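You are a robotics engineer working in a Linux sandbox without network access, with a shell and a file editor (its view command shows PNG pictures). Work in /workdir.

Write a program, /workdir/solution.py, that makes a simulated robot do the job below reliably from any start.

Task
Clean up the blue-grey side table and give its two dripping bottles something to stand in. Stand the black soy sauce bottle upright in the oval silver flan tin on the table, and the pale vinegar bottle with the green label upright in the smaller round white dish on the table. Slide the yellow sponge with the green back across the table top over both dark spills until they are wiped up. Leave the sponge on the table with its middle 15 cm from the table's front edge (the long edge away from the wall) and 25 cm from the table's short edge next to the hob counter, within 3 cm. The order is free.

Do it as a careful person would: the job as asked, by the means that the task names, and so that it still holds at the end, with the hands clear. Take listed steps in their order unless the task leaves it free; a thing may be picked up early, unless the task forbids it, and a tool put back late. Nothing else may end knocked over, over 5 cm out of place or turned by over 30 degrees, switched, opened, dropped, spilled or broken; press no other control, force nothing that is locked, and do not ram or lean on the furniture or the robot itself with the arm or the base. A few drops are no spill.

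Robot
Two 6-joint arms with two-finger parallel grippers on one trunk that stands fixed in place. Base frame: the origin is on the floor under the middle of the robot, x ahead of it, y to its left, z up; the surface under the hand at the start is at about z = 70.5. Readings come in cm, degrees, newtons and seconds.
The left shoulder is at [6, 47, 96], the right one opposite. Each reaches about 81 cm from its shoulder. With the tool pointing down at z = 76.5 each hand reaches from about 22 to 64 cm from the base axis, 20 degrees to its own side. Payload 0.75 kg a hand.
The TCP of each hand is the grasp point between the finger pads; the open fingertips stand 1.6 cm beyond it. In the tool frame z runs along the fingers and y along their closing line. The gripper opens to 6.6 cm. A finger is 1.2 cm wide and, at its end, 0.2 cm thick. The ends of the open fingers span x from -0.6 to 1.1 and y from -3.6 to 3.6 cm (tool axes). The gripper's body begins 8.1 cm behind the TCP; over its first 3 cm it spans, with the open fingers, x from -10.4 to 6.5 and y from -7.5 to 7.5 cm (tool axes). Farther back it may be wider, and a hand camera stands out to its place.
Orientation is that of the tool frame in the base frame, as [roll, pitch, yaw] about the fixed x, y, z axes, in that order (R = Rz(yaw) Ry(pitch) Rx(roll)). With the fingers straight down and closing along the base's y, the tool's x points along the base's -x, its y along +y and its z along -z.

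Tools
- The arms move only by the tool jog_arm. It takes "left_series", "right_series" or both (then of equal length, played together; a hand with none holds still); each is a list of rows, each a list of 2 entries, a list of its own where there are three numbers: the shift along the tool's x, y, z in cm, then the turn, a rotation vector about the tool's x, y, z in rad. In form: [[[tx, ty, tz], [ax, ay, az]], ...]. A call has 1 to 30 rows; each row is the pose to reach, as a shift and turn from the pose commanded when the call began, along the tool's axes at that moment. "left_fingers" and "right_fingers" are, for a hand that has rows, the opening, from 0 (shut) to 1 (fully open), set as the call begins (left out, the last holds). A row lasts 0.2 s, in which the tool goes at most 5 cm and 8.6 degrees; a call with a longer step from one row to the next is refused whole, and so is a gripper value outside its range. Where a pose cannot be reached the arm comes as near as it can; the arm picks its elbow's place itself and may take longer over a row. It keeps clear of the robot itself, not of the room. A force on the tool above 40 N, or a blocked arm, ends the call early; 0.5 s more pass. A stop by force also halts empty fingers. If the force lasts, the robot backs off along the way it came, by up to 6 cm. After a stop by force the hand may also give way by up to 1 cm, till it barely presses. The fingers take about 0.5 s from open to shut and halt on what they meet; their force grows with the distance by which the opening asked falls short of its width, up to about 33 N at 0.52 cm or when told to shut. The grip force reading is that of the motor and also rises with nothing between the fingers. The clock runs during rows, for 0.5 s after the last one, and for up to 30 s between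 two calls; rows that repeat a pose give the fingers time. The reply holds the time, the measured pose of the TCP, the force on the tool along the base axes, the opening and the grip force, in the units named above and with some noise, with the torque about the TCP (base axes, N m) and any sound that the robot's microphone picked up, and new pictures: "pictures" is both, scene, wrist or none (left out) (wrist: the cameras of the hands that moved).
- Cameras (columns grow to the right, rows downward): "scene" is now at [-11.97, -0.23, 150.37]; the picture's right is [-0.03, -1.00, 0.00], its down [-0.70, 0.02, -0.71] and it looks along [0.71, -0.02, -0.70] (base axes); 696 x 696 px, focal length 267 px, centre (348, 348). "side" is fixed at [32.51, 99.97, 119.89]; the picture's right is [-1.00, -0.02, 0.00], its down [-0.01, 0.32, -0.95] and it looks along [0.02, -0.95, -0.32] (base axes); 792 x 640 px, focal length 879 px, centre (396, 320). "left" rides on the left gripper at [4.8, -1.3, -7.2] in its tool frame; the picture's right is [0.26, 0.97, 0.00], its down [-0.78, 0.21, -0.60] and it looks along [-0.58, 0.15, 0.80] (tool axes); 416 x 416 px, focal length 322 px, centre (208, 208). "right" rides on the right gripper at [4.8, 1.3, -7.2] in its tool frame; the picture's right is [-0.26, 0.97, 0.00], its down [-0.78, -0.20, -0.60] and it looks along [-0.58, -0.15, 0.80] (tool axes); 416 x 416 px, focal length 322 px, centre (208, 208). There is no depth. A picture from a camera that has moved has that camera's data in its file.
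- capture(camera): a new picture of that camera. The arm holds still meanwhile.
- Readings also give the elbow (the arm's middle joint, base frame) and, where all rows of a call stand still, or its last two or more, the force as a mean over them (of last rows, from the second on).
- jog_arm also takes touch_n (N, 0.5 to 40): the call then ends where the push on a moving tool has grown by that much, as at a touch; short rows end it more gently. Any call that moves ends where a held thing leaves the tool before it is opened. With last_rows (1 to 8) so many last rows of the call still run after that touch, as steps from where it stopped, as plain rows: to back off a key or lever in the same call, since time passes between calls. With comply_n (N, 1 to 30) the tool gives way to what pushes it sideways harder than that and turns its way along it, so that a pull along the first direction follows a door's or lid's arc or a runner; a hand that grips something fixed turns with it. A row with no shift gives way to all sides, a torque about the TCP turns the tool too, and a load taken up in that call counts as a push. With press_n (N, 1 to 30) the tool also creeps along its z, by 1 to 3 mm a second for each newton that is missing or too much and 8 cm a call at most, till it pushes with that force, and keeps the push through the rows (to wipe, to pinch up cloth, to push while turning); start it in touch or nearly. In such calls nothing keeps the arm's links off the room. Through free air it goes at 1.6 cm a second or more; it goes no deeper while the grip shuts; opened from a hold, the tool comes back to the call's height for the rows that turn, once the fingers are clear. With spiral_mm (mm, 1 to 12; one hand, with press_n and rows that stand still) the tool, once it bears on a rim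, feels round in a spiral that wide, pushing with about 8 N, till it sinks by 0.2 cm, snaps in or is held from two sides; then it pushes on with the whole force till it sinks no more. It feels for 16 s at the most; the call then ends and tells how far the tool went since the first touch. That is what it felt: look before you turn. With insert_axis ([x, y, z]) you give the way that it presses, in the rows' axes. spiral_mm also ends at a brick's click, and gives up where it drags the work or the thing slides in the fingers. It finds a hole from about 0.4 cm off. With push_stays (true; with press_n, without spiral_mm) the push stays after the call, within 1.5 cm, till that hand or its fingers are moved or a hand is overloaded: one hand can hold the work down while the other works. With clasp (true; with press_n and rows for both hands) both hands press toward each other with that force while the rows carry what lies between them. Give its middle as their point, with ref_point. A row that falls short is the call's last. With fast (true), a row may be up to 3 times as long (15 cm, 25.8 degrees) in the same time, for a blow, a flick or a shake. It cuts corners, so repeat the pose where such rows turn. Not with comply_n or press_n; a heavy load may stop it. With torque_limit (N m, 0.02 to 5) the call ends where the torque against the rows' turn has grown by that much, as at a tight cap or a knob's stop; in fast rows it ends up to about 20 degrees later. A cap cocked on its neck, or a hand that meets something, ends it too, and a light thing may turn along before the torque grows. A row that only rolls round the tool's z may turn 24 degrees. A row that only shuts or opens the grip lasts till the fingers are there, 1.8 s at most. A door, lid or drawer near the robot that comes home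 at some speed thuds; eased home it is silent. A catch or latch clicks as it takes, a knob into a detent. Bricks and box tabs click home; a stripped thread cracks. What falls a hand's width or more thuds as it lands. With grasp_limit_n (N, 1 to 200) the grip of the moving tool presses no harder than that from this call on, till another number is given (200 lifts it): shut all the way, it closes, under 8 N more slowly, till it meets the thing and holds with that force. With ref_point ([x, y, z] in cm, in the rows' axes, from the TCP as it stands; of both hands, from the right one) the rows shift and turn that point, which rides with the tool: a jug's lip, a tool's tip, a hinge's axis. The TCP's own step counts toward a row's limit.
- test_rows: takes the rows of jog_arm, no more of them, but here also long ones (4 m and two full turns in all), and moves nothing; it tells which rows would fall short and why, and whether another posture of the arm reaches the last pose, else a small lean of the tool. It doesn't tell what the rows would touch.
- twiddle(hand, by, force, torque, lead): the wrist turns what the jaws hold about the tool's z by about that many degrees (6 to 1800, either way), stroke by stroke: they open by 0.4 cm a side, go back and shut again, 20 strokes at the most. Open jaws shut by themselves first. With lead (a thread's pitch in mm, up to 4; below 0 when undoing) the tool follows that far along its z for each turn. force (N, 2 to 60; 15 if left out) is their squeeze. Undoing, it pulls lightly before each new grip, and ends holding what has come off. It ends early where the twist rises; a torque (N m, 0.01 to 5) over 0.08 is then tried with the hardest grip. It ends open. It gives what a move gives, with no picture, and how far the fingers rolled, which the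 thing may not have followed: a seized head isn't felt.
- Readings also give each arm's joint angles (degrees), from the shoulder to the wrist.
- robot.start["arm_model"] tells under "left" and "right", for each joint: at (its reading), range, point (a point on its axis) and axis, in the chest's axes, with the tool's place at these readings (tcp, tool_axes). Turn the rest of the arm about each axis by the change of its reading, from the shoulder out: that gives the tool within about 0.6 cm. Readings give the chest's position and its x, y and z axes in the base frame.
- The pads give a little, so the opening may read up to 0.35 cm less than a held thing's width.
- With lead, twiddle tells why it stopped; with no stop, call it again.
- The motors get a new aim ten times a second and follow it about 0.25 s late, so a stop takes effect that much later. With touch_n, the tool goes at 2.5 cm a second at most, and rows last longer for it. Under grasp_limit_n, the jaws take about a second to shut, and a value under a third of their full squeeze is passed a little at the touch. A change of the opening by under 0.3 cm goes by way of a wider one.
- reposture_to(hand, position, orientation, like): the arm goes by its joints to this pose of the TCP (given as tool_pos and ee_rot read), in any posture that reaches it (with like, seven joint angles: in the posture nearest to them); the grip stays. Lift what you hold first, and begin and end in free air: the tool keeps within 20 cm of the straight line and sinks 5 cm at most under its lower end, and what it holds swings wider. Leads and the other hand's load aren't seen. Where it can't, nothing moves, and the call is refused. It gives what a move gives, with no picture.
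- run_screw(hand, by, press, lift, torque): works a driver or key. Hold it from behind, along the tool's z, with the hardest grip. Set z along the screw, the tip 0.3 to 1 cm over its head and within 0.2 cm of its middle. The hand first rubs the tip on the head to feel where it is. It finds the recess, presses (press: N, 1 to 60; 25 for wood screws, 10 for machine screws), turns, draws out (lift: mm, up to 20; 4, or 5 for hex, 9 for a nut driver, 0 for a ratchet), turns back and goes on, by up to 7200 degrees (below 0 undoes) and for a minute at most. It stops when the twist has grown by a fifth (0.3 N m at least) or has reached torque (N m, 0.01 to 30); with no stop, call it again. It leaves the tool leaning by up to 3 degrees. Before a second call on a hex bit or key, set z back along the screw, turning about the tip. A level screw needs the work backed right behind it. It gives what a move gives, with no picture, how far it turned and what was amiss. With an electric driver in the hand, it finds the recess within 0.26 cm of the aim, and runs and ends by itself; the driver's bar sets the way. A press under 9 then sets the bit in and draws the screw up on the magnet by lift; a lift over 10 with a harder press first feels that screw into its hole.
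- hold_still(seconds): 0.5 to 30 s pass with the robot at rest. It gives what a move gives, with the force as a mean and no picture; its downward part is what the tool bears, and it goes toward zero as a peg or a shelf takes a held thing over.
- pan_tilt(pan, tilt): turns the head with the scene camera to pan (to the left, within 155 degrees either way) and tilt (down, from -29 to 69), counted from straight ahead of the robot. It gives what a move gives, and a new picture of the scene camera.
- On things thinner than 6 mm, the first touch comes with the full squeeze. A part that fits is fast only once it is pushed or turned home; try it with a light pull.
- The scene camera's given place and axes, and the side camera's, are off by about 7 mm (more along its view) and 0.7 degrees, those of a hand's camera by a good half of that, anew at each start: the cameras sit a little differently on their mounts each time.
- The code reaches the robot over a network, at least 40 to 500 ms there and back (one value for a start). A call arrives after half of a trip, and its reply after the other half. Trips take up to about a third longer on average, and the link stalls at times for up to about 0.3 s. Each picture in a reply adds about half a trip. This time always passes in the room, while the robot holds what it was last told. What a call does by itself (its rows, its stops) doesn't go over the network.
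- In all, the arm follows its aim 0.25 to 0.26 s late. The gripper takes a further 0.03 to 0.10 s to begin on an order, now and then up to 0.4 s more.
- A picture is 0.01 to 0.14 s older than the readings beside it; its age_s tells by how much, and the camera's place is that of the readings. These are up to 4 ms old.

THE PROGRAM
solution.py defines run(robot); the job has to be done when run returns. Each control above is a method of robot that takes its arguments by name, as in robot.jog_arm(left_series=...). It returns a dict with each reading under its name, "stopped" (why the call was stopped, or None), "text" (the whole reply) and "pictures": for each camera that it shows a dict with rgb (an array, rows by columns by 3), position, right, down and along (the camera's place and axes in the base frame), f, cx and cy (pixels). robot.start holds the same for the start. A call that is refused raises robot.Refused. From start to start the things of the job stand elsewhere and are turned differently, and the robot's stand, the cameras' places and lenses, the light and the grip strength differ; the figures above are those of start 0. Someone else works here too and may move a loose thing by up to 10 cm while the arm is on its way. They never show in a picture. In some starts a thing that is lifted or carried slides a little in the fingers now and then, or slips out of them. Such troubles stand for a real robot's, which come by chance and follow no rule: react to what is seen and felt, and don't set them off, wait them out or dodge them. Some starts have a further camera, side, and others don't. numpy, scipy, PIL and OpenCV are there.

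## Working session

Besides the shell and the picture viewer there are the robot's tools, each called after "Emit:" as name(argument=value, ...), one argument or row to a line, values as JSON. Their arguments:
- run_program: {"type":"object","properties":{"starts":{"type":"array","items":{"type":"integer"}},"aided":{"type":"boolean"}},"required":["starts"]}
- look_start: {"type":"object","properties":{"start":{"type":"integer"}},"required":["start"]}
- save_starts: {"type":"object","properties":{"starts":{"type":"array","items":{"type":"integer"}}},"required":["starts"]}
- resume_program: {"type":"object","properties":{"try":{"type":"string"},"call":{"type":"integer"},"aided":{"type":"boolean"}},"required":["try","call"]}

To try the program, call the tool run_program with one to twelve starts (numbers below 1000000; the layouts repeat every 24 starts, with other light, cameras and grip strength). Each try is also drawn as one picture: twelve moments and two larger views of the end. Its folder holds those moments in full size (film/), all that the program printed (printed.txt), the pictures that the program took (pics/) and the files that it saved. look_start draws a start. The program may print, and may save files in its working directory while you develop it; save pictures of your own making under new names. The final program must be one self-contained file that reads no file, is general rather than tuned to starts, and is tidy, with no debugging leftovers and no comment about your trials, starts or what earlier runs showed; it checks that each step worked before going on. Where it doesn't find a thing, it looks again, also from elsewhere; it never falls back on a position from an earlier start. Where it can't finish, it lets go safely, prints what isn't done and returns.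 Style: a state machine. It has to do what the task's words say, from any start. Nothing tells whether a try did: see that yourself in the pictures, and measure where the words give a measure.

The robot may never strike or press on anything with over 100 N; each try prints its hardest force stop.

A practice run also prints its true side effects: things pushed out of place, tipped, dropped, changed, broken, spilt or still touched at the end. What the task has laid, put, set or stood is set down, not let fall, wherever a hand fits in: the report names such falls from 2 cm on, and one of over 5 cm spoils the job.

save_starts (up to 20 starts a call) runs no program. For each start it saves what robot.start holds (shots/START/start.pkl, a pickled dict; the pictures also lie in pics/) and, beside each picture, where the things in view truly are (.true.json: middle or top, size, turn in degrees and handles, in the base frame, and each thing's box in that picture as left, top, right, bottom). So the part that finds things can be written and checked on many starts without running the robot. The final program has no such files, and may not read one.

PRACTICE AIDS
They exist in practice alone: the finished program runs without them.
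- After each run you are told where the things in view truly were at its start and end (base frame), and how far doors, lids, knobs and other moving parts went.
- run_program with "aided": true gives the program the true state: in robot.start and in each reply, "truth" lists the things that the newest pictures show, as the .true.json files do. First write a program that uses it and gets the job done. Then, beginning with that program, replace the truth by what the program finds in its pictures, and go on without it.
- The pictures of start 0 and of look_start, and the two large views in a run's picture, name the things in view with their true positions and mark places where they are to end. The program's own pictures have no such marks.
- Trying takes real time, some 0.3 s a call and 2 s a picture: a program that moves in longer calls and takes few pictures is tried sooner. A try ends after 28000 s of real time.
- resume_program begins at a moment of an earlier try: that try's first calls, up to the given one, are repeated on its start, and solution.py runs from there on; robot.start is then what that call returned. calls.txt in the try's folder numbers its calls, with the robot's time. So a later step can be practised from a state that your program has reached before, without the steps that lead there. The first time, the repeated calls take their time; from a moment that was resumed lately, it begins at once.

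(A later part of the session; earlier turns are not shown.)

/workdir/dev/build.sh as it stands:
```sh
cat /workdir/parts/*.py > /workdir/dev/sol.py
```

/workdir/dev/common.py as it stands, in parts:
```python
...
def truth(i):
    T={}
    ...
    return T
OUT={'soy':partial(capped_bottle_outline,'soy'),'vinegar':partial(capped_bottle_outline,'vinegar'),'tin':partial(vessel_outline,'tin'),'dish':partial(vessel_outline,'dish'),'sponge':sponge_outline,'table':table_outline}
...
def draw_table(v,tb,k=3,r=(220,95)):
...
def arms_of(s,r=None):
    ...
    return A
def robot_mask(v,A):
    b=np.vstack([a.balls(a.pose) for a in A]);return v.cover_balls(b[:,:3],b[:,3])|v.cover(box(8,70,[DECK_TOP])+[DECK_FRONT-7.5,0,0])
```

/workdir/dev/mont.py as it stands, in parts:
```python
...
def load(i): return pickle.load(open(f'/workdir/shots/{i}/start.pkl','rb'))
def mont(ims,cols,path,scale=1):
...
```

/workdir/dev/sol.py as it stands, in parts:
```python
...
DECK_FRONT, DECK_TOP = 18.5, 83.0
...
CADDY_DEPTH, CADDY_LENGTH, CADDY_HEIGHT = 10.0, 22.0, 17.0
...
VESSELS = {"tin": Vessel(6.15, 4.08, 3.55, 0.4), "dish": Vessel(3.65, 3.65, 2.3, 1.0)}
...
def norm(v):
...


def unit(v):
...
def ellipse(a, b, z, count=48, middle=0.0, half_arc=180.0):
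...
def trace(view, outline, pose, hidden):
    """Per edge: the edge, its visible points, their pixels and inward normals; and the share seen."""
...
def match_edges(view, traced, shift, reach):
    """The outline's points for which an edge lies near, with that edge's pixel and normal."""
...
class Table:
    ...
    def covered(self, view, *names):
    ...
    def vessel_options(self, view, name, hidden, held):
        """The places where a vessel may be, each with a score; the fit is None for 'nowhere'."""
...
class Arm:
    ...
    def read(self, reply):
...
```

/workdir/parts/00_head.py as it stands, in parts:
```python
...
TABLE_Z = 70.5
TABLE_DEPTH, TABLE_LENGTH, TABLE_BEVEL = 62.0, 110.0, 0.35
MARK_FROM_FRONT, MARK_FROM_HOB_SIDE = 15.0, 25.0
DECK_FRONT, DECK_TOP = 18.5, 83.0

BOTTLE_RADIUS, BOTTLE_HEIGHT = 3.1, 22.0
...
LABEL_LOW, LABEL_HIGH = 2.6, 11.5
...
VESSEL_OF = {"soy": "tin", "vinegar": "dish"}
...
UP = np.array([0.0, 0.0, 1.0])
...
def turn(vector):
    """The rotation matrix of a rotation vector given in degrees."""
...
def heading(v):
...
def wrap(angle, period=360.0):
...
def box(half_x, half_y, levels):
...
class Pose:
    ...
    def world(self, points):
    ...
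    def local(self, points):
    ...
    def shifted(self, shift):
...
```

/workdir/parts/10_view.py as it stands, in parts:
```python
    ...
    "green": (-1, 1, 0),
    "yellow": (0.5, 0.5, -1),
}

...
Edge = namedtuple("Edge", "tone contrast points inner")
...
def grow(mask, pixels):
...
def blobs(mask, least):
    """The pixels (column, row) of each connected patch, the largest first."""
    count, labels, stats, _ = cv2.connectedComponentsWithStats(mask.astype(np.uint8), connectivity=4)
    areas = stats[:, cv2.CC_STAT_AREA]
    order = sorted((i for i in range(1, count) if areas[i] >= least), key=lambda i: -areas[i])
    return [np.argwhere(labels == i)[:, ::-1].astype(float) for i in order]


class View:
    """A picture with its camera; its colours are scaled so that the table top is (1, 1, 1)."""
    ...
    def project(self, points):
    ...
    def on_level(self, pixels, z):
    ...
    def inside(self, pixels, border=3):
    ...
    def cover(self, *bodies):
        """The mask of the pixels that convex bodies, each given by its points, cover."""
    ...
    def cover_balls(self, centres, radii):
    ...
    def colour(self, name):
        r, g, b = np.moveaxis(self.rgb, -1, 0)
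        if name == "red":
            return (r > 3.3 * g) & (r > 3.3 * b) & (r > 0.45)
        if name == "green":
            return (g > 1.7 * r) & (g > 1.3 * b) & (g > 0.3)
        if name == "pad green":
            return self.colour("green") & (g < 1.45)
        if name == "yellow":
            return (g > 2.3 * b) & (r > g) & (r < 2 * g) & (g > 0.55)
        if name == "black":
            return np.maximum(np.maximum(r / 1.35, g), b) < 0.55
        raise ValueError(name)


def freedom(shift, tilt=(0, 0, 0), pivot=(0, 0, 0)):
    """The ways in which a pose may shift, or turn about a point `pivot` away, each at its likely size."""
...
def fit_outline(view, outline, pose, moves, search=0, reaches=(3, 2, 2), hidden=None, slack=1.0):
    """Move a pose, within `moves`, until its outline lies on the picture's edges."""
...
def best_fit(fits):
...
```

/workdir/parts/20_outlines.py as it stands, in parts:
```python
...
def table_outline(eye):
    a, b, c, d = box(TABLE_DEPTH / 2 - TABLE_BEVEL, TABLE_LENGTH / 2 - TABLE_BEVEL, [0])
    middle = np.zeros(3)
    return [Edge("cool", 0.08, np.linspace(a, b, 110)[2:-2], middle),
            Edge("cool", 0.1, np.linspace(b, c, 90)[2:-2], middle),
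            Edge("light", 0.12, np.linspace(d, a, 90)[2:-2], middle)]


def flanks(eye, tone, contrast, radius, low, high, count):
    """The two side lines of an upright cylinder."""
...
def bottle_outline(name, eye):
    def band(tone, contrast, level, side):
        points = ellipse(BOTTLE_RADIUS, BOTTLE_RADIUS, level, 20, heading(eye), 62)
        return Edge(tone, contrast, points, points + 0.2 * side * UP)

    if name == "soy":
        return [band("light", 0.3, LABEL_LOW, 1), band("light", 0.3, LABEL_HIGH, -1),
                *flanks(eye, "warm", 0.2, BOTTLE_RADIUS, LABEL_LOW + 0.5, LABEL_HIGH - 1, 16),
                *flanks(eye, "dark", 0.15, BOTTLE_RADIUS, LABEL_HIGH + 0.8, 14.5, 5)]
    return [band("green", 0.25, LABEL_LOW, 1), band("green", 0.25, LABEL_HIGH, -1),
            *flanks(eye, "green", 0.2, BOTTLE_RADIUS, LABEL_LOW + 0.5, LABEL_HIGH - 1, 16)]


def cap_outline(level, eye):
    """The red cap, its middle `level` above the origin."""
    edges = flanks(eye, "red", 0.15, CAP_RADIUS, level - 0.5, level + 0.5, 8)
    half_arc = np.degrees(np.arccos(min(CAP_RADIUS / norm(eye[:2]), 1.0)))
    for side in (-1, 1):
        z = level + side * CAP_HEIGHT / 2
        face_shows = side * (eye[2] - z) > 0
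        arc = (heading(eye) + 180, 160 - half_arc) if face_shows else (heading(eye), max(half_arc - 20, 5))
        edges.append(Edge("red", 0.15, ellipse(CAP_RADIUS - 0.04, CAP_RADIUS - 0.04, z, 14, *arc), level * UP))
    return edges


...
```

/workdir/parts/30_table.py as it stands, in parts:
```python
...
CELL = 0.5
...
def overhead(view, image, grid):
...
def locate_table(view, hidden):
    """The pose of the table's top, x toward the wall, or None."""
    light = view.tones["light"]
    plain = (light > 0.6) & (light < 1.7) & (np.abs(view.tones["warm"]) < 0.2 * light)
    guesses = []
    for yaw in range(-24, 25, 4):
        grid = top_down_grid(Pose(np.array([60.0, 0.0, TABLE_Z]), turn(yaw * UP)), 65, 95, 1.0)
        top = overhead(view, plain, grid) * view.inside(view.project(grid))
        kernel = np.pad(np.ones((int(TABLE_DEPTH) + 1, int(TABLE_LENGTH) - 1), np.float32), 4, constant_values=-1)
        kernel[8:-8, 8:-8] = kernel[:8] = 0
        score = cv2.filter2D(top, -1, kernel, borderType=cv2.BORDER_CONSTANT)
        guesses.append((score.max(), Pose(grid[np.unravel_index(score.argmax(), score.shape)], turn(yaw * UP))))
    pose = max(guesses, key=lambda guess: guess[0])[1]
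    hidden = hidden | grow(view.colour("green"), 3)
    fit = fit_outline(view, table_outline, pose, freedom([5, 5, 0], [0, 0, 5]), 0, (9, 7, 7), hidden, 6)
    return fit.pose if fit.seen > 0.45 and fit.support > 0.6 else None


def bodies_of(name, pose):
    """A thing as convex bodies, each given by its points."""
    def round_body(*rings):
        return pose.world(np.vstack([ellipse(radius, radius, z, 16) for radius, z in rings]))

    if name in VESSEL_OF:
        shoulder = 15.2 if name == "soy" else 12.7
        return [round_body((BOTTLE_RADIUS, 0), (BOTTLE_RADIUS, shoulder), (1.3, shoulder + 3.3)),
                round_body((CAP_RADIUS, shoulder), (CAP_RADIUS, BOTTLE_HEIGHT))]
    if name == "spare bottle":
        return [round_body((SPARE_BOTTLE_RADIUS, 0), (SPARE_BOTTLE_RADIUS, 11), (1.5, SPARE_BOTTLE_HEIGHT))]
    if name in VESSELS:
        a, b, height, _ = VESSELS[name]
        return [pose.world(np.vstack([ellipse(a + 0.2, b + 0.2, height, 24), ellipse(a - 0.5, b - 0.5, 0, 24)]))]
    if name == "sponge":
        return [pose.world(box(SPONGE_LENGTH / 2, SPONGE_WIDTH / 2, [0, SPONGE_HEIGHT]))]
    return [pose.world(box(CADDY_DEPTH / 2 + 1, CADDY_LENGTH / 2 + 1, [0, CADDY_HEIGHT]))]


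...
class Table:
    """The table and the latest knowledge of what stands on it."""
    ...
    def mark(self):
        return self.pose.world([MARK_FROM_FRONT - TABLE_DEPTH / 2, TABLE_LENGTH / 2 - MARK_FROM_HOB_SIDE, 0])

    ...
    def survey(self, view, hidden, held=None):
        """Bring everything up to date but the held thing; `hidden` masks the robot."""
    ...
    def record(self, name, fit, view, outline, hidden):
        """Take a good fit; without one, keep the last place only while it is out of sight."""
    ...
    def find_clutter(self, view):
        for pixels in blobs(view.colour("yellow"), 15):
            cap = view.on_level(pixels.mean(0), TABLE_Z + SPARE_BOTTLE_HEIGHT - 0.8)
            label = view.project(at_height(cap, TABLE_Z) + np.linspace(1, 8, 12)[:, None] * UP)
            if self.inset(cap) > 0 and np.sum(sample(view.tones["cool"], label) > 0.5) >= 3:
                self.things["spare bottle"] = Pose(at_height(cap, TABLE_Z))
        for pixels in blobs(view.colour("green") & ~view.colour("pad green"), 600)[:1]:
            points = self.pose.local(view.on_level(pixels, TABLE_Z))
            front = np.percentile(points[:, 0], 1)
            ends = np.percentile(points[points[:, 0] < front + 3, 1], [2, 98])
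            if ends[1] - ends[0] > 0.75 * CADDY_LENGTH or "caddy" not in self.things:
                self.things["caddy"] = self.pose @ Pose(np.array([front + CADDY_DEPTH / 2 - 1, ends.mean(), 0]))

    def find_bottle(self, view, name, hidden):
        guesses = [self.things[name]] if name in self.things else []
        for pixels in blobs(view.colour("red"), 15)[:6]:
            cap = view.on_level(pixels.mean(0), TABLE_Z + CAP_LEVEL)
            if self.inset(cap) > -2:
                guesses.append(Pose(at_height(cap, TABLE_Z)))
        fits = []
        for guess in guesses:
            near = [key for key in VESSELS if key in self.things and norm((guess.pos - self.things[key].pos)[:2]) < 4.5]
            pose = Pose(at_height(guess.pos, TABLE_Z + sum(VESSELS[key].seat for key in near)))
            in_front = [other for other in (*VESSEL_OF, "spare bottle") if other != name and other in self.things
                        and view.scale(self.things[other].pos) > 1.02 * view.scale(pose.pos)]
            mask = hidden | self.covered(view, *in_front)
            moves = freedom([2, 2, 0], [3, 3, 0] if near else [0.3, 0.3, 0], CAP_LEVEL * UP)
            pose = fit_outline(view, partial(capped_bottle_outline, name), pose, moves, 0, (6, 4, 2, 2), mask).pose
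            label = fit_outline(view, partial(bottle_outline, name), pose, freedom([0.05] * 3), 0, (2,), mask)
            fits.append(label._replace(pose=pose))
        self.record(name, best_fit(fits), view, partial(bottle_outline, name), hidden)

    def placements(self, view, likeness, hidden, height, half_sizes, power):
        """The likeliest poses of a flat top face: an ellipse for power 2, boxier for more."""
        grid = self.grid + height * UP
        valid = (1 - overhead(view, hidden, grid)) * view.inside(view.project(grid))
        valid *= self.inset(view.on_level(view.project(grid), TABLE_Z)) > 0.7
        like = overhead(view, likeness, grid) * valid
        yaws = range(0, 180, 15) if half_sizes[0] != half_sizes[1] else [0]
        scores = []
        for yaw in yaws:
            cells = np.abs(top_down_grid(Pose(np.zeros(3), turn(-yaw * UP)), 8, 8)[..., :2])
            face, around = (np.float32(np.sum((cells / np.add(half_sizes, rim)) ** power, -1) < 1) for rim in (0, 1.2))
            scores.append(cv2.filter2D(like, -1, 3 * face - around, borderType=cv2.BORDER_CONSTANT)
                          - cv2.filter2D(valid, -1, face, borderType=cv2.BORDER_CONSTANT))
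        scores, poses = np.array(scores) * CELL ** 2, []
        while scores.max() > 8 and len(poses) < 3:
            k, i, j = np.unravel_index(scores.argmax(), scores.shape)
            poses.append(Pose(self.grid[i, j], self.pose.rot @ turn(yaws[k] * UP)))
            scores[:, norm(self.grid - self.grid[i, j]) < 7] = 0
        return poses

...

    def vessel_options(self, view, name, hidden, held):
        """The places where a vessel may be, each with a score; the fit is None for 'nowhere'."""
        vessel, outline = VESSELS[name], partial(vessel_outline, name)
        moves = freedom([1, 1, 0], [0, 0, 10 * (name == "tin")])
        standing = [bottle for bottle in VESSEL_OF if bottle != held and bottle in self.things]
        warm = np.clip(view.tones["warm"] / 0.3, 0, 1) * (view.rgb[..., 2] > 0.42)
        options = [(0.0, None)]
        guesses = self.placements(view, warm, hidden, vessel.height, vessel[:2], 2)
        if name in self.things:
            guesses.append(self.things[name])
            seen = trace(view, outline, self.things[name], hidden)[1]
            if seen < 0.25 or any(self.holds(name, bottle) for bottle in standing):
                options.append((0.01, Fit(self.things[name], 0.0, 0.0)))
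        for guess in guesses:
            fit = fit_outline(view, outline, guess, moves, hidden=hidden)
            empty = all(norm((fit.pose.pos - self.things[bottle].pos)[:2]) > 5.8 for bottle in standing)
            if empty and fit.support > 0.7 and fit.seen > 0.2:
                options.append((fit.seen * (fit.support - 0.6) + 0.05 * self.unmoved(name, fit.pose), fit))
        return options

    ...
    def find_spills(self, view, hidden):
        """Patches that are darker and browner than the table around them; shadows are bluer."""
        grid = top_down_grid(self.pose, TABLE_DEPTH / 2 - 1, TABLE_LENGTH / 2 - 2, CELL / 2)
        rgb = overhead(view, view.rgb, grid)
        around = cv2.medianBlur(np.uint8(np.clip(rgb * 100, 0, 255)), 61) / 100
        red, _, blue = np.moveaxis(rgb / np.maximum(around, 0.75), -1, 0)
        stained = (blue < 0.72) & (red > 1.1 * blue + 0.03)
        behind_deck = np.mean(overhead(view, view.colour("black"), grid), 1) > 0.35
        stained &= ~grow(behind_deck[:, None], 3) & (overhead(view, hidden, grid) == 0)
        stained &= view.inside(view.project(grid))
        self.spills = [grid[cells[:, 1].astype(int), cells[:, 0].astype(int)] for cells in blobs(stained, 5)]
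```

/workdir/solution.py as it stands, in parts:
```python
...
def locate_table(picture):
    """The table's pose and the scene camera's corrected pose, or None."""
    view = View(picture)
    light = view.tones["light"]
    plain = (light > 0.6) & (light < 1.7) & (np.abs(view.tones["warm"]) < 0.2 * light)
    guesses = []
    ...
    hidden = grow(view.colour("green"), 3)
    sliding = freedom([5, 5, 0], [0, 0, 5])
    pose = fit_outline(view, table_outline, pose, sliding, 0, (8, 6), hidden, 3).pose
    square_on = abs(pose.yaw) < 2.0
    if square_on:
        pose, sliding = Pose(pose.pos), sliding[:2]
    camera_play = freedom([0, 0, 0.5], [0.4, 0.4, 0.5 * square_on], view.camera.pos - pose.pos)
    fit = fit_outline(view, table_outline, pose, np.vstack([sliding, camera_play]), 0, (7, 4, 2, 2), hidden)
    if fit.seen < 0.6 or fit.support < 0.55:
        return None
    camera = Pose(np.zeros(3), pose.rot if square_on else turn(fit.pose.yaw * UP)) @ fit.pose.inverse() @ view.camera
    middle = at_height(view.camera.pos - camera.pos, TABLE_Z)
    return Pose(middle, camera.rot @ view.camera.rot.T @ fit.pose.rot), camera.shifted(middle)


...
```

```bash
cd /workdir; python - <<'E'
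p='parts/00_head.py';s=open(p).read()
s=s.replace("62.0, 110.0, 0.35","62.0, 110.0, 0.5")
s=s.replace('''MARK_FROM_FRONT, MARK_FROM_HOB_SIDE = 15.0, 25.0
''','''MARK_FROM_FRONT, MARK_FROM_HOB_SIDE = 15.0, 25.0
MARK = np.array([MARK_FROM_FRONT - TABLE_DEPTH / 2, TABLE_LENGTH / 2 - MARK_FROM_HOB_SIDE, 0])
''')
open(p,'w').write(s)
p='parts/10_view.py';s=open(p).read()
s=s.replace('''    "yellow": (0.5, 0.5, -1),
''','''    "dark green": (-1, 0.3, 0),
    "yellow": (1, 0, -0.6),
''')
open(p,'w').write(s)
p='parts/20_outlines.py';s=open(p).read()
s=s.replace("box(TABLE_DEPTH / 2 - TABLE_BEVEL,","box(TABLE_DEPTH / 2,")
s=s.replace('''    return [band("green", 0.25, LABEL_LOW, 1), band("green", 0.25, LABEL_HIGH, -1),
            *flanks(eye, "green", 0.2, BOTTLE_RADIUS, LABEL_LOW + 0.5, LABEL_HIGH - 1, 16)]''','''    return [band("dark green", 0.25, LABEL_LOW, 1), band("dark green", 0.25, LABEL_HIGH, -1),
            *flanks(eye, "dark green", 0.2, BOTTLE_RADIUS, LABEL_LOW + 0.5, LABEL_HIGH - 1, 16),
            *flanks(eye, "yellow", 0.12, BOTTLE_RADIUS - 0.1, LABEL_HIGH + 0.5, 13.0, 4)]''')
open(p,'w').write(s)
p='parts/30_table.py';s=open(p).read()
a=s.index('    fit = fit_outline(view, table_outline');b=s.index('def bodies_of')
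s=s[:a]+'''    sliding = freedom([5, 5, 0], [0, 0, 5])
    pose = fit_outline(view, table_outline, pose, sliding, 0, (9, 7), hidden, 5).pose
    camera_play = freedom([0, 0, 0.6], [0.5, 0.5, 0], view.camera.pos - pose.pos)
    fit = fit_outline(view, table_outline, pose, np.vstack([sliding, camera_play]), 0, (6, 4, 2, 2), hidden)
    if fit.seen < 0.5 or fit.support < 0.5:
        return None
    mark = view.on_level(view.project(fit.pose.world(MARK)), TABLE_Z)
    return Pose(mark, turn(fit.pose.yaw * UP)) @ Pose(-MARK)


'''+s[b:]
s=s.replace("self.pose.world([MARK_FROM_FRONT - TABLE_DEPTH / 2, TABLE_LENGTH / 2 - MARK_FROM_HOB_SIDE, 0])","self.pose.world(MARK)")
open(p,'w').write(s)
p='dev/common.py';s=open(p).read()
s+='''
def cases():
    C=[Pose(*c) for c in pickle.load(open('/workdir/dev/tv.pkl','rb'))]
    for i in range(20):
        s=load(i);pic=s['pictures']['scene'];v=View(pic)
        yield i,s,truth(i),pic,View(pic,C[i]),grow(grow(robot_mask(v,arms_of(s)),5)&v.colour('black'),3)
'''
open(p,'w').write(s)
E
sh dev/build.sh; cd dev; cat > t9.py <<'E'
from common import *
import time
ims=[]
for i,s,T,pic,tv,hid in cases():
    t0=time.time();v=View(pic);r=locate_table(v,hid)
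    if r is None: print(i,'no table');continue
    tb=Table(r);t1=time.time()
    tb.survey(v,hid)
    def err(p,q,z): return (p-v.on_level(tv.project(q+UP*z),70.5+z))[:2].round(1)
    print(i,'%.1f %.1f'%(t1-t0,time.time()-t1),'mark',err(tb.mark,T['table'].pos+MARK,0),*[f"{n[:3]}{'*' if n in tb.well_seen else ''} {err(tb.things[n].pos,T[n].pos,10 if n in VESSEL_OF else 3)}"+(' %.0f'%wrap(tb.things[n].yaw-T[n].yaw,180) if n in('tin','sponge') else '') if n in tb.things else n+' NONE' for n in('soy','vinegar','tin','dish','sponge')],[len(x)//16 for x in tb.spills],*[tb.pose.local(tb.things[n].pos)[:2].round() for n in('caddy','spare bottle') if n in tb.things])
    if str(i) in sys.argv[1:]: ims.append(draw_table(v,tb,2))
if ims: mont(ims,2,'/workdir/v/a.png')
E
python t9.py
cat > t15.py <<'E'
from common import *
E={n:[] for n in VESSEL_OF}
for i,s,T,pic,tv,hid in cases():
    for n in VESSEL_OF:
        f=fit_outline(tv,partial(bottle_outline,n),T[n].shifted([.5,.3,0]),freedom([2,2,0],[8,8,0],7*UP),3,(3,2,2),hid)
        A=turn(UP*heading(T[n].pos-tv.camera.pos))
        E[n].append(np.r_[f.support,((f.pose.pos-T[n].pos)@A)[:2],((f.pose.world(7*UP)-T[n].pos)@A)[:2],np.degrees(f.pose.rot[:,2]@A)[:2]])
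for n in E: e=np.array(E[n]);print(n,'support,foot,mid,lean',e.mean(0),e.std(0),e[:,0].min())
E
python t15.py
```

```text
0 0.1 0.2 mark [-0.5  0.1] soy [-0. -0.] vin [0. 0.] tin* [-0.1  0. ] -4 dis [-0.  -0.1] spo [0.  0.1] -0 [38, 31] [  8. -30.]
1 0.1 0.2 mark [ 0.2 -0.1] soy [-0. -0.] vin [0.  0.1] tin* [-0.2  0. ] -0 dis* [ 0.  -0.1] spo [ 0. -0.] 0 [37, 32]
2 0.1 0.2 mark [-0.  -0.3] soy [ 0.1 -0. ] vin [ 0.1 -0. ] tin NONE dis* [0. 0.] spo [ 0. -0.] -0 [29, 29, 20, 6, 1] [20. 33.] [  5. -29.]
3 0.1 0.2 mark [ 0.8 -0.2] soy [ 0. -0.] vin [0. 0.] tin* [-0.1 -0.1] 0 dis [ 27.6 -28.3] spo [0.1 0. ] -1 [38, 28, 3] [19. 37.]
4 0.1 0.2 mark [ 0.5 -0.1] soy [-0. -0.] vin [ 0. -0.] tin* [-0. -0.] 1 dis [-0.1 -0. ] spo [ 0.1 -0. ] -0 [37, 33] [  5. -30.]
5 0.1 0.2 mark [0.1 0. ] soy [-0.1  0. ] vin [ 0. -0.] tin* [-0.2  0.1] 3 dis* [0. 0.] spo [ 0. -0.] 1 [38, 35, 28, 18, 0, 0] [21. 44.]
6 0.1 0.2 mark [-0.  -0.1] soy [ 0. -0.] vin [ 0. -0.] tin* [-0. -0.] -0 dis* [ 0. -0.] spo [ 0. -0.] -0 [38, 32, 9, 5, 4] [21. 34.]
7 0.1 0.2 mark [ 0.3 -0. ] soy [-0. -0.] vin [-0. -0.] tin* [-0.1  0. ] -1 dis [0.1 0.1] spo [ 0. -0.] 0 [37, 32] [  8. -30.]
8 0.1 0.2 mark [-0. -0.] soy [-0.  0.] vin [ 0.1 -0. ] tin [0.2 0.3] 14 dis* [-0.1 -0. ] spo [0.1 0. ] -0 [38, 32, 8] [22. 39.]
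9 0.1 0.2 mark [ 0.5 -0.1] soy [-0.1 -0. ] vin [-0.  0.] tin [ 0.2 -0.2] 9 dis [-0.   0.1] spo [0.  0.1] 1 [38, 29]
10 0.1 0.2 mark [-0.5  0.2] soy [0.  0.1] vin [-0.  0.] tin* [-0.1 -0. ] -1 dis* [-0.  0.] spo [ 0.1 -0. ] -1 [37, 27, 7] [  7. -31.]
11 0.1 0.2 mark [-0.1  0.1] soy [0. 0.] vin [ 0.1 -0. ] tin* [-0.2  0. ] 2 dish NONE spo [ 0.1 -0. ] 1 [37, 25]
12 0.1 0.2 mark [ 0.  -0.1] soy [ 0. -0.] vin [-0.  -0.1] tin [-0.1  0.1] 2 dis [-0.1 -0.1] sponge NONE [37, 29, 7, 3, 0]
13 0.1 0.2 mark [-0.3  0.1] soy [-0. -0.] vin [-0.  0.] tin NONE dis [-0.   0.1] spo [0.  0.1] -2 [38, 37, 14, 2, 1, 0]
14 0.1 0.2 mark [ 0.4 -0.2] soy [-0. -0.] vin [-0.   0.1] tin* [-0.2  0. ] 2 dis* [ 0. -0.] spo [-0.  0.] -1 [39, 32, 0]
15 0.1 0.2 mark [-0.3 -0.1] soy [ 0. -0.] vin [-0. -0.] tin* [-0.   0.1] -1 dis [-0.1 -0. ] spo [0.1 0. ] -1 [38, 32]
16 0.1 0.2 mark [0.1 0.1] soy [ 0. -0.] vin [0.1 0.1] tin [-0.2 -0.1] -2 dis [  8.3 -18.5] spo [ 0. -0.] -0 [36, 29, 3]
17 0.1 0.2 mark [-0.1 -0.4] soy [ 0. -0.] vinegar NONE tin* [-0.1 -0.1] -0 dis* [-0.  0.] spo [0. 0.] 1 [37, 32, 18, 2, 2] [  7. -31.]
18 0.1 0.2 mark [0.3 0. ] soy [ 0.  -0.1] vin [0. 0.] tin* [-0.1  0.1] 2 dis* [-0.1  0. ] spo [0. 0.] 1 [37, 31] [20. 39.] [  6. -31.]
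19 0.1 0.2 mark [ 0.4 -0. ] soy [-0. -0.] vin [ 0. -0.] tin* [-0.  -0.1] 0 dis* [0.  0.1] spo [0. 0.] -0 [32, 20] [  7. -30.]
soy support,foot,mid,lean [ 0.97 -0.06 -0.02  0.01 -0.02  0.59  0.03] [0.02 0.07 0.06 0.02 0.02 0.4  0.31] 0.9390243902439024
vinegar support,foot,mid,lean [ 0.73  0.1   0.05  0.05  0.03 -0.46 -0.13] [0.11 0.09 0.26 0.06 0.1  0.43 1.38] 0.5
```

```bash
cd /workdir/dev; python t9.py 2 3 5 6 13 17 >/dev/null; cat > t16.py <<'E'
from common import *
E={}
for i,s,T,pic,tv,hid in cases():
    for n in VESSEL_OF:
        tr,_=trace(tv,partial(bottle_outline,n),T[n],None)
        for k,t in enumerate(tr):
            p,tg,nm=match_edges(tv,[t],0,2)
            d=np.sum((tg-tv.project(T[n].world(p)))*nm,1) if len(p) else np.array([np.nan])
            E.setdefault((n,k,t[0].tone),[]).append((len(p)/len(t[1]),np.median(d)))
    if i in(2,13,3):
        tb=Table(T['table']);tb.survey(tv,hid);h=hid|tb.covered(tv,*VESSEL_OF,'spare bottle','sponge');n='dish' if i==3 else 'tin'
        print(i,fit_outline(tv,OUT[n],T[n],freedom([1,1,0],[0,0,10]),hidden=h)[1:],T[n].pos,[(a,f and (f.pose.pos,f.seen,f.support)) for a,f in tb.vessel_options(tv,n,h,None)])
for k,v in E.items(): v=np.array(v);print(k,v[:,0].mean().round(2),v[:,1].round(1))
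E
python t16.py
```

```text
2 (0.703125, 1.0) [56.6  7.6 70.5] [(0.0, None)]
3 (0.359375, 1.0) [48.5 -5.  70.5] [(0.0, None), (np.float64(0.184375), (array([ 76.09, -33.37,  70.5 ]), 0.375, 0.9583333333333334)), (np.float64(0.1625), (array([ 75.57, -33.24,  70.5 ]), 0.40625, 1.0))]
13 (0.296875, 1.0) [ 56.9 -10.2  70.5] [(0.0, None), (np.float64(0.140625), (array([ 76.54, -43.71,  70.5 ]), 0.5, 0.78125)), (np.float64(0.15937500000000004), (array([ 76.11, -43.52,  70.5 ]), 0.546875, 0.8))]
('soy', 0, 'light') 1.0 [ 0.  -0.1 -0.   0.1 -0.  -0.2  0.  -0.  -0.1 -0.1 -0.2 -0.3 -0.1 -0.  -0.   0.  -0.2  0.  -0.2 -0.1]
('soy', 1, 'light') 1.0 [-0.1 -0.  -0.1 -0.2  0.  -0.3  0.  -0.3 -0.2 -0.2 -0.3 -0.3 -0.3 -0.2 -0.3 -0.2 -0.2 -0.2 -0.4 -0.2]
('soy', 2, 'warm') 0.99 [-0.   0.1 -0.1  0.1  0.  -0.2 -0.  -0.1 -0.2  0.1 -0.  -0.2  0.  -0.1 -0.   0.1 -0.  -0.1  0.1 -0.2]
('soy', 3, 'warm') 0.99 [ 0.  -0.   0.1 -0.  -0.1 -0.1 -0.3 -0.3 -0.2 -0.   0.4 -0.1 -0.1 -0.6 -0.2 -0.1 -0.4 -0.  -0.6 -0.3]
('soy', 4, 'dark') 0.99 [ 0.2  0.5  0.4 -1.4  0.4  0.5  0.5  0.4  0.6  0.4  0.7  0.3  0.6  0.3  0.3  0.3  1.3  0.5  0.6  0.5]
('soy', 5, 'dark') 1.0 [0.4 0.1 0.2 0.2 0.3 0.3 0.3 0.7 0.3 0.2 0.3 0.  0.4 0.5 0.5 0.2 0.3 0.4 0.4 0.4]
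('vinegar', 0, 'dark green') 0.98 [ 0.2  0.   0.  -0.1  0.2  0.3 -0.   0.2  0.4  0.1  0.   0.4  0.1 -0.1 -0.1  0.1  0.   0.5  0.4  0.1]
('vinegar', 1, 'dark green') 0.96 [-0.2  0.  -0.  -0.1  0.2  0.1  0.1  0.2  0.1  0.1  0.2 -0.2  0.3  0.1  0.1 -0.1  0.2  0.   0.2  0.1]
('vinegar', 2, 'dark green') 0.62 [ 2.   1.3 -0.1  0.9  0.8  0.3  0.6  1.3  1.7  1.5  0.7 -0.2  1.8  0.5  0.2  1.9 -0.2  1.5  0.3  1.6]
('vinegar', 3, 'dark green') 0.6 [ 1.7  1.4  1.7  0.6  1.   1.6  1.   0.9  0.6  2.   0.6  0.3  0.1  0.5  0.7 -0.2  1.7  1.9  1.3  0.4]
('vinegar', 4, 'yellow') 0.94 [-0.5 -0.3 -0.3 -0.3 -0.2  0.1 -0.2 -0.5 -0.3 -0.1 -0.1 -0.6 -0.5 -0.3 -0.2 -0.2 -0.5  nan -0.4 -0.1]
('vinegar', 5, 'yellow') 1.0 [ 0.3 -0.2  0.1  0.  -0.3 -0.4 -0.2  0.1 -0.2 -0.  -0.  -0.1 -0.2 -0.1 -0.1 -0.2 -0.1 -0.4 -0.1  0.3]
```

View /workdir/v/a.png

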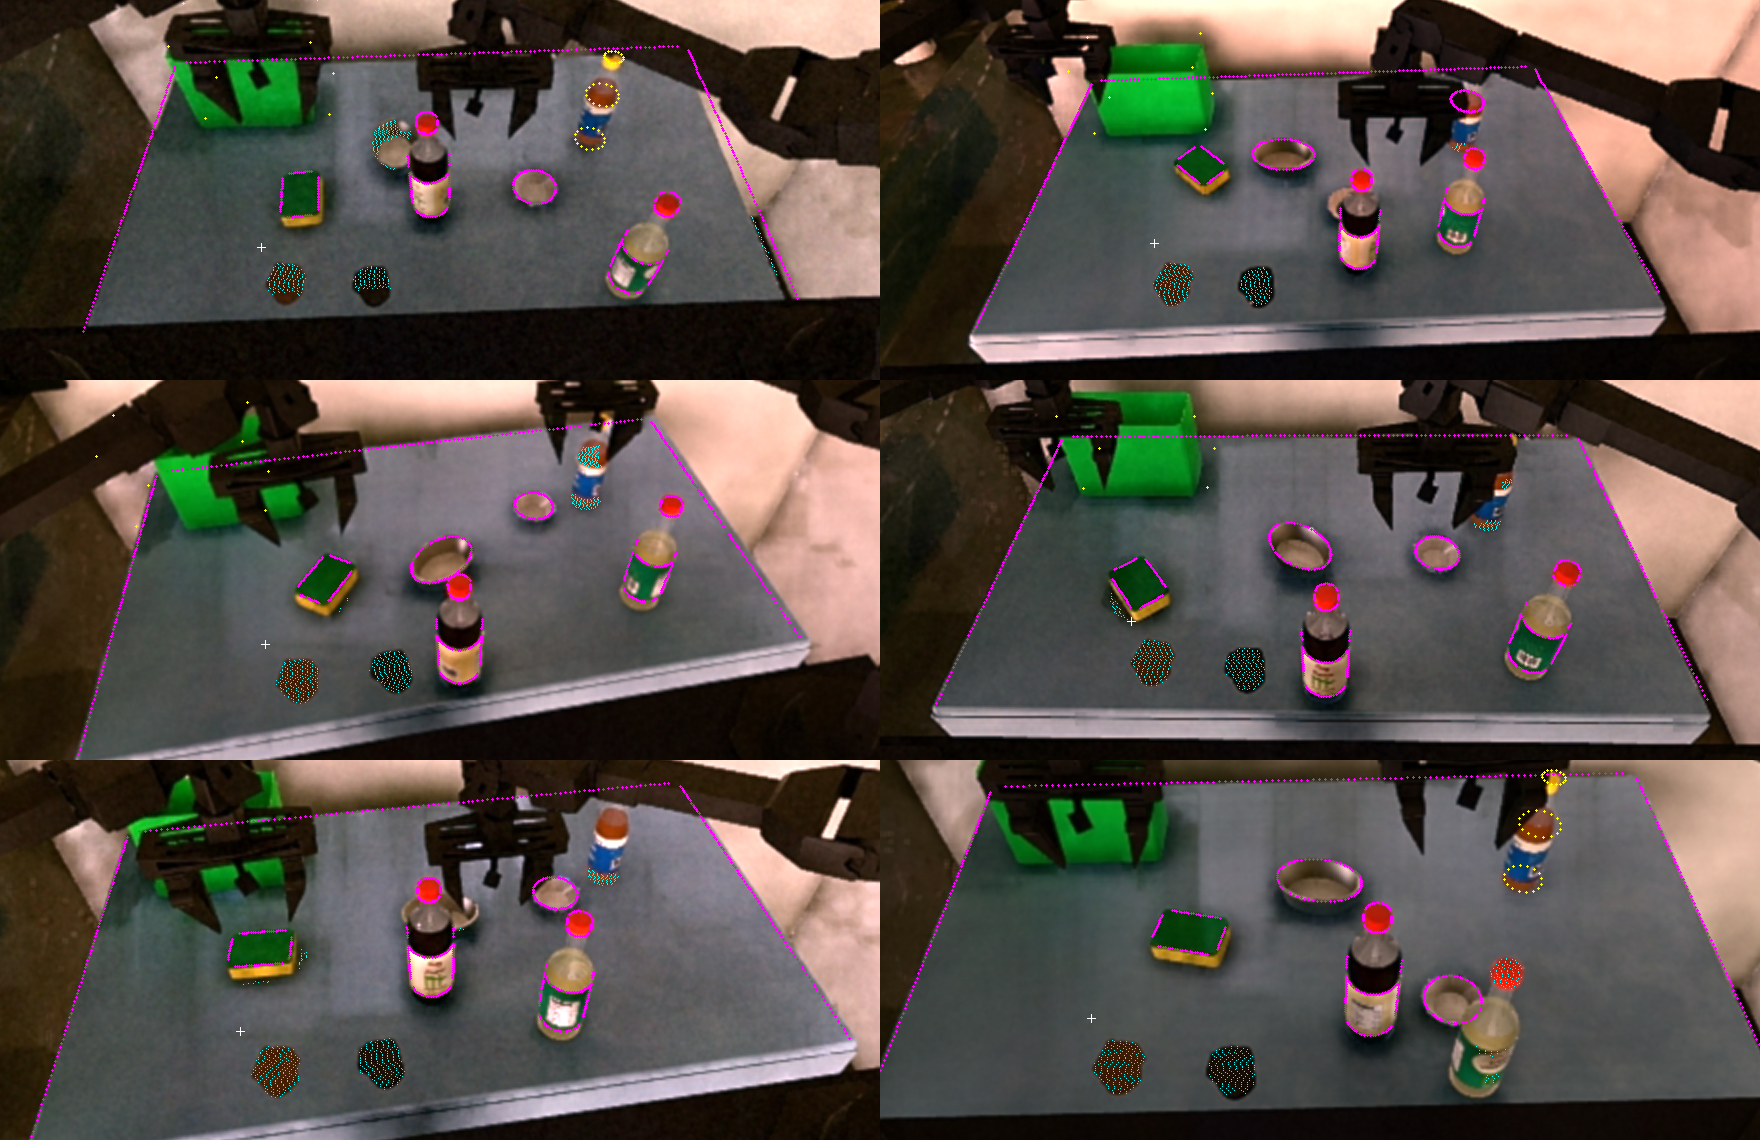

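```bash
cd /workdir; python - <<'E'
p='parts/20_outlines.py';s=open(p).read()
a=s.index('    return [band("dark green"');b=s.index('def cap_outline')
s=s[:a]+'''    return [band("dark green", 0.25, LABEL_LOW, 1), band("dark green", 0.25, LABEL_HIGH, -1),
            *flanks(eye, "yellow", 0.12, BOTTLE_RADIUS - 0.05, LABEL_HIGH + 0.3, 12.8, 4),
            Edge("yellow", 0.12, ellipse(3.0, 3.0, 13.0, 16, heading(eye) + 180, 85), 13.0 * UP),
            Edge("yellow", 0.12, ellipse(2.95, 2.95, 0.4, 16, heading(eye), 80), 0.4 * UP)]


'''+s[b:]
open(p,'w').write(s)

p='parts/10_view.py';s=open(p).read()
s=s.replace('''        if name == "pad green":
            return self.colour("green") & (g < 1.45)
''','')
open(p,'w').write(s)

p='parts/30_table.py';s=open(p).read()
a=s.index('    pose = max(guesses, key');b=s.index('    if fit.seen < 0.5 or')
s=s[:a]+'''    hidden = hidden | grow(view.colour("green"), 3)
    fits = []
    for _, pose in sorted(guesses, key=lambda guess: -guess[0])[:3]:
        sliding = freedom([5, 5, 0], [0, 0, 5])
        camera_play = freedom([0, 0, 0.6], [0.5, 0.5, 0], view.camera.pos - pose.pos)
        pose = fit_outline(view, table_outline, pose, sliding, 0, (9, 7), hidden, 5).pose
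        fits.append(fit_outline(view, table_outline, pose, np.vstack([sliding, camera_play]), 0, (6, 4, 2, 2), hidden))
    fit = best_fit(fits)
'''+s[b:]

a=s.index('        for pixels in blobs(view.colour("green") & ~');b=s.index('    def find_bottle')
s=s[:a]+'''        for pixels in blobs(view.colour("green"), 800)[:1]:
            lowest = [(column, pixels[pixels[:, 0] == column, 1].max()) for column in np.unique(pixels[:, 0])]
            x, y, _ = self.pose.local(view.on_level(lowest, TABLE_Z)).T
            ends = np.percentile(y[x < np.median(x) + 1.5], [0, 100])
            if ends[1] - ends[0] > 0.75 * CADDY_LENGTH or "caddy" not in self.things:
                self.things["caddy"] = self.pose @ Pose(np.array([np.median(x) + CADDY_DEPTH / 2, ends.mean(), 0]))

'''+s[b:]

a=s.index('    def placements(');b=s.index('    def vessel_options')
s=s[:a]+'''    def placements(self, view, outline, hidden, yaws):
        """The likeliest poses on the table of a thing whose outline lies at one height."""
        edges = outline(100 * UP)
        points = np.vstack([edge.points for edge in edges])
        inward = np.vstack([unit(np.cross(UP, np.gradient(edge.points, axis=0))) for edge in edges])
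        inward *= -np.sign(np.sum(inward * points, 1))[:, None]
        grid = self.grid + points[0, 2] * UP
        valid = (overhead(view, hidden, grid) == 0) * view.inside(view.project(grid))
        slope = np.stack(np.gradient(overhead(view, view.tones[edges[0].tone], grid)), -1)
        slope /= np.hypot(norm(slope), edges[0].contrast / 2)[..., None]
        evidence = np.pad(np.insert(slope, 2, -0.5, -1) * valid[..., None], ((16, 16), (16, 16), (0, 0)))
        scores = np.zeros((len(yaws), *valid.shape))
        for score, yaw in zip(scores, yaws):
            cells = np.round(points @ turn(-yaw * UP) / CELL).astype(int) + 16
            for (i, j, _), normal in zip(cells, inward @ turn(-yaw * UP)):
                score += evidence[i:i + len(score), j:j + len(score[0])] @ (normal + UP) / len(points)
        poses = []
        while scores.max() > 0.02 and len(poses) < 4:
            k, i, j = np.unravel_index(scores.argmax(), scores.shape)
            poses.append(Pose(self.grid[i, j], self.pose.rot @ turn(yaws[k] * UP)))
            scores[:, norm(self.grid - self.grid[i, j]) < 5] = 0
        return poses

    def find_sponge(self, view, hidden):
        guesses = self.placements(view, sponge_outline, hidden, range(0, 180, 10))
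        moves = freedom([1, 1, 0], [0, 0, 10])
        fit = best_fit(fit_outline(view, sponge_outline, pose, moves, hidden=hidden) for pose in guesses)
        self.record("sponge", fit, view, sponge_outline, hidden)

'''+s[b:]
s=s.replace('''        vessel, outline = VESSELS[name], partial(vessel_outline, name)
''','''        outline = partial(vessel_outline, name)
''').replace('''        warm = np.clip(view.tones["warm"] / 0.3, 0, 1) * (view.rgb[..., 2] > 0.42)
''','').replace("self.placements(view, warm, hidden, vessel.height, vessel[:2], 2)",'self.placements(view, outline, hidden, range(0, 180, 15) if name == "tin" else [0])')
s=s.replace('''        behind_deck = np.mean(overhead(view, view.colour("black"), grid), 1) > 0.35
        stained &= ~grow(behind_deck[:, None], 3) & (overhead(view, hidden, grid) == 0)
        stained &= view.inside(view.project(grid))
''','''        stained &= (overhead(view, hidden, grid) == 0) & view.inside(view.project(grid))
''')
s=s.replace("blue < 0.72","blue < 0.6")
open(p,'w').write(s)

p='parts/40_arm.py';s=open(p).read()
s+='''def robot_mask(view, arms):
    """The pixels that the robot covers: its model, and the large black areas next to that."""
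    balls = np.vstack([arm.balls(arm.pose, arm.width) for arm in arms])
    model = view.cover_balls(balls[:, :3], balls[:, 3]) | view.cover(box(7, 70, [DECK_TOP]) + [DECK_FRONT - 9, 0, 0])
    black = np.zeros(view.shape, bool)
    for pixels in blobs(view.colour("black"), 2500):
        black[pixels[:, 1], pixels[:, 0]] = True
    return model | grow(black & grow(model, 14), 2)


'''
open(p,'w').write(s)
p='parts/10_view.py';s=open(p).read()
s=s.replace("np.argwhere(labels == i)[:, ::-1].astype(float)","np.argwhere(labels == i)[:, ::-1]")
open(p,'w').write(s)
p='dev/common.py';s=open(p).read()
a=s.index('def robot_mask');b=s.index('def cases')
s=s[:a]+s[b:]
s=s.replace("grow(grow(robot_mask(v,arms_of(s)),5)&v.colour('black'),3)","grow(robot_mask(v,arms_of(s))&v.colour('black'),2)")
open(p,'w').write(s)
E
sh dev/build.sh; cd dev; python t9.py; python t15.py; python t16.py | grep vinegar
```

```text
0 0.1 0.3 mark [-0.4  0.1] soy [-0. -0.] vin [-0.   0.1] tin* [-0.1  0. ] -4 dis* [-0.1 -0. ] spo [0.1 0.1] -1 [37, 30] [  8. -30.]
1 0.1 0.3 mark [ 0.2 -0.2] soy [-0. -0.] vin [-0.   0.1] tin* [-0.2  0. ] -0 dis* [ 0.  -0.1] spo [ 0. -0.] 0 [36, 32]
2 0.1 0.3 mark [ 0.  -0.3] soy [ 0.1 -0. ] vin [ 0.1 -0. ] tin [-0.2 -0.2] 2 dis* [0. 0.] spo [ 0. -0.] -1 [33, 31, 5, 1, 0, 0] [16. 35.] [  5. -29.]
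3 0.1 0.3 mark [ 0.8 -0.2] soy [ 0. -0.] vin [-0.  0.] tin* [-0.1 -0.1] 2 dis [ 23.9 -26.9] spo [0.1 0. ] -0 [36, 27, 3, 3, 0] [16. 35.]
4 0.1 0.3 mark [ 0.3 -0.1] soy [-0. -0.] vin [-0.1  0. ] tin* [-0. -0.] 1 dis* [-0.1  0. ] spo [ 0.1 -0. ] 1 [36, 33] [17. 36.] [  5. -30.]
5 0.1 0.3 mark [-0.  0.] soy [-0.1  0. ] vin [-0.  0.] tin* [-0.2  0.1] 1 dis* [0. 0.] spo [ 0. -0.] 0 [36, 34, 29, 13, 0, 0] [18. 41.]
6 0.1 0.3 mark [ 0.  -0.2] soy [ 0. -0.] vin [-0.  0.] tin* [-0. -0.] -1 dis* [ 0. -0.] spo [ 0. -0.] -0 [36, 32, 9, 6, 5] [17. 35.]
7 0.1 0.3 mark [ 0.4 -0. ] soy [-0. -0.] vin [-0.   0.1] tin* [-0.1  0. ] -1 dis [0.1 0.1] spo [ 0. -0.] 0 [36, 32] [19. 43.] [  7. -30.]
8 0.1 0.3 mark [-0.1 -0. ] soy [-0.  0.] vin [-0. -0.] tin [0. 0.] 2 dis* [-0.1 -0. ] spo [0.1 0. ] -0 [36, 32, 2] [17. 35.]
9 0.1 0.3 mark [ 0.5 -0.1] soy [-0.1 -0. ] vin [-0.1  0.1] tin [ 0.2 -0.2] 9 dis* [-0.1  0.1] spo [-0.1  0.1] 0 [35, 29]
10 0.1 0.3 mark [-0.7  0.2] soy [-0.   0.1] vin [-0.1  0. ] tin* [-0.1 -0. ] -1 dis* [-0.  0.] spo [ 0.1 -0. ] -1 [35, 34, 7] [18. 41.] [  8. -31.]
11 0.1 0.4 mark [-0.2  0.1] soy [-0.1  0. ] vin [-0. -0.] tin* [-0.2  0. ] 1 dish NONE spo [ 0.1 -0. ] 1 [35, 25]
12 0.1 0.3 mark [-0.1 -0.1] soy [ 0. -0.] vin [-0.1  0. ] tin [0. 0.] -2 dis [-0.1 -0.1] spo [ -0.1 -52.3] 54 [34, 28, 12, 2, 1]
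13 0.1 0.3 mark [-0.3  0.1] soy [-0. -0.] vin [-0.1  0. ] tin [-0.  -0.1] -4 dis [-0.   0.1] spo [0.  0.1] -0 [36, 35, 33, 11, 2, 1]
14 0.1 0.3 mark [ 0.4 -0.1] soy [-0. -0.] vin [-0.1  0. ] tin* [-0.2  0. ] 2 dis* [ 0. -0.] spo [-0.  0.] 1 [36, 32, 3]
15 0.1 0.3 mark [-0.2 -0. ] soy [ 0. -0.] vin [-0.1  0. ] tin* [-0.1  0. ] 2 dis [-0.1 -0. ] spo [0.1 0. ] -1 [36, 32, 0]
16 0.1 0.3 mark [0.1 0.1] soy [ 0. -0.] vin [-0.  0.] tin [-0.2 -0.1] -2 dish NONE spo [ 0. -0.] -0 [34, 29, 7, 4] [27. 31.]
17 0.1 0.3 mark [-0.1 -0.3] soy [ 0. -0.] vin [-0.  0.] tin* [-0.1 -0.1] -0 dis [-0.  0.] spo [0. 0.] 1 [35, 32] [17. 34.] [  7. -31.]
18 0.1 0.3 mark [ 0.3 -0. ] soy [ 0.  -0.1] vin [-0.  0.] tin* [-0.1  0. ] 2 dis* [-0.1  0. ] spo [0. 0.] 1 [35, 33] [17. 35.] [  6. -31.]
19 0.1 0.3 mark [ 0.4 -0. ] soy [-0. -0.] vin [-0.1  0. ] tin* [-0.1 -0.1] 2 dis* [0.  0.1] spo [0. 0.] -0 [35, 27] [33. 30.] [  7. -30.]
soy support,foot,mid,lean [ 0.97 -0.07 -0.02  0.01 -0.02  0.61  0.04] [0.02 0.07 0.06 0.02 0.02 0.42 0.29] 0.9390243902439024
vinegar support,foot,mid,lean [ 0.97 -0.09 -0.01 -0.05  0.01  0.29  0.14] [0.03 0.06 0.07 0.03 0.03 0.41 0.38] 0.8947368421052632
('vinegar', 0, 'dark green') 0.98 [ 0.2  0.   0.  -0.1  0.2  0.3 -0.   0.2  0.4  0.1  0.   0.4  0.1 -0.1 -0.1  0.1  0.   0.5  0.4  0.1]
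('vinegar', 1, 'dark green') 0.96 [-0.2  0.  -0.  -0.1  0.2  0.1  0.1  0.2  0.1  0.1  0.2 -0.2  0.3  0.1  0.1 -0.1  0.2  0.   0.2  0.1]
('vinegar', 2, 'yellow') 0.94 [-0.5 -0.1 -0.1 -0.2 -0.2  0.4 -0.  -0.3 -0.1  0.   0.1 -0.9 -0.1 -0.2 -0.  -0.1 -0.3  nan -0.3 -0. ]
('vinegar', 3, 'yellow') 1.0 [ 0.4 -0.1  0.2  0.2 -0.1 -0.4 -0.   0.4 -0.1  0.   0.1 -0.1 -0.  -0.1  0.1 -0.1 -0.  -0.2 -0.2  0.3]
('vinegar', 4, 'yellow') 0.99 [ 0.3  0.2  0.3  0.3  0.5 -0.1  0.4  0.3  0.4  0.4  0.4  0.2  0.1  0.4  0.2  0.4  0.2  0.5  0.7  0.1]
('vinegar', 5, 'yellow') 1.0 [-0.4 -0.4 -0.3 -0.4 -0.6 -0.4 -0.5 -0.5 -0.5 -0.7 -0.6 -0.7 -0.6 -0.5 -0.4 -0.5 -0.6 -0.5 -0.7 -0.5]
```

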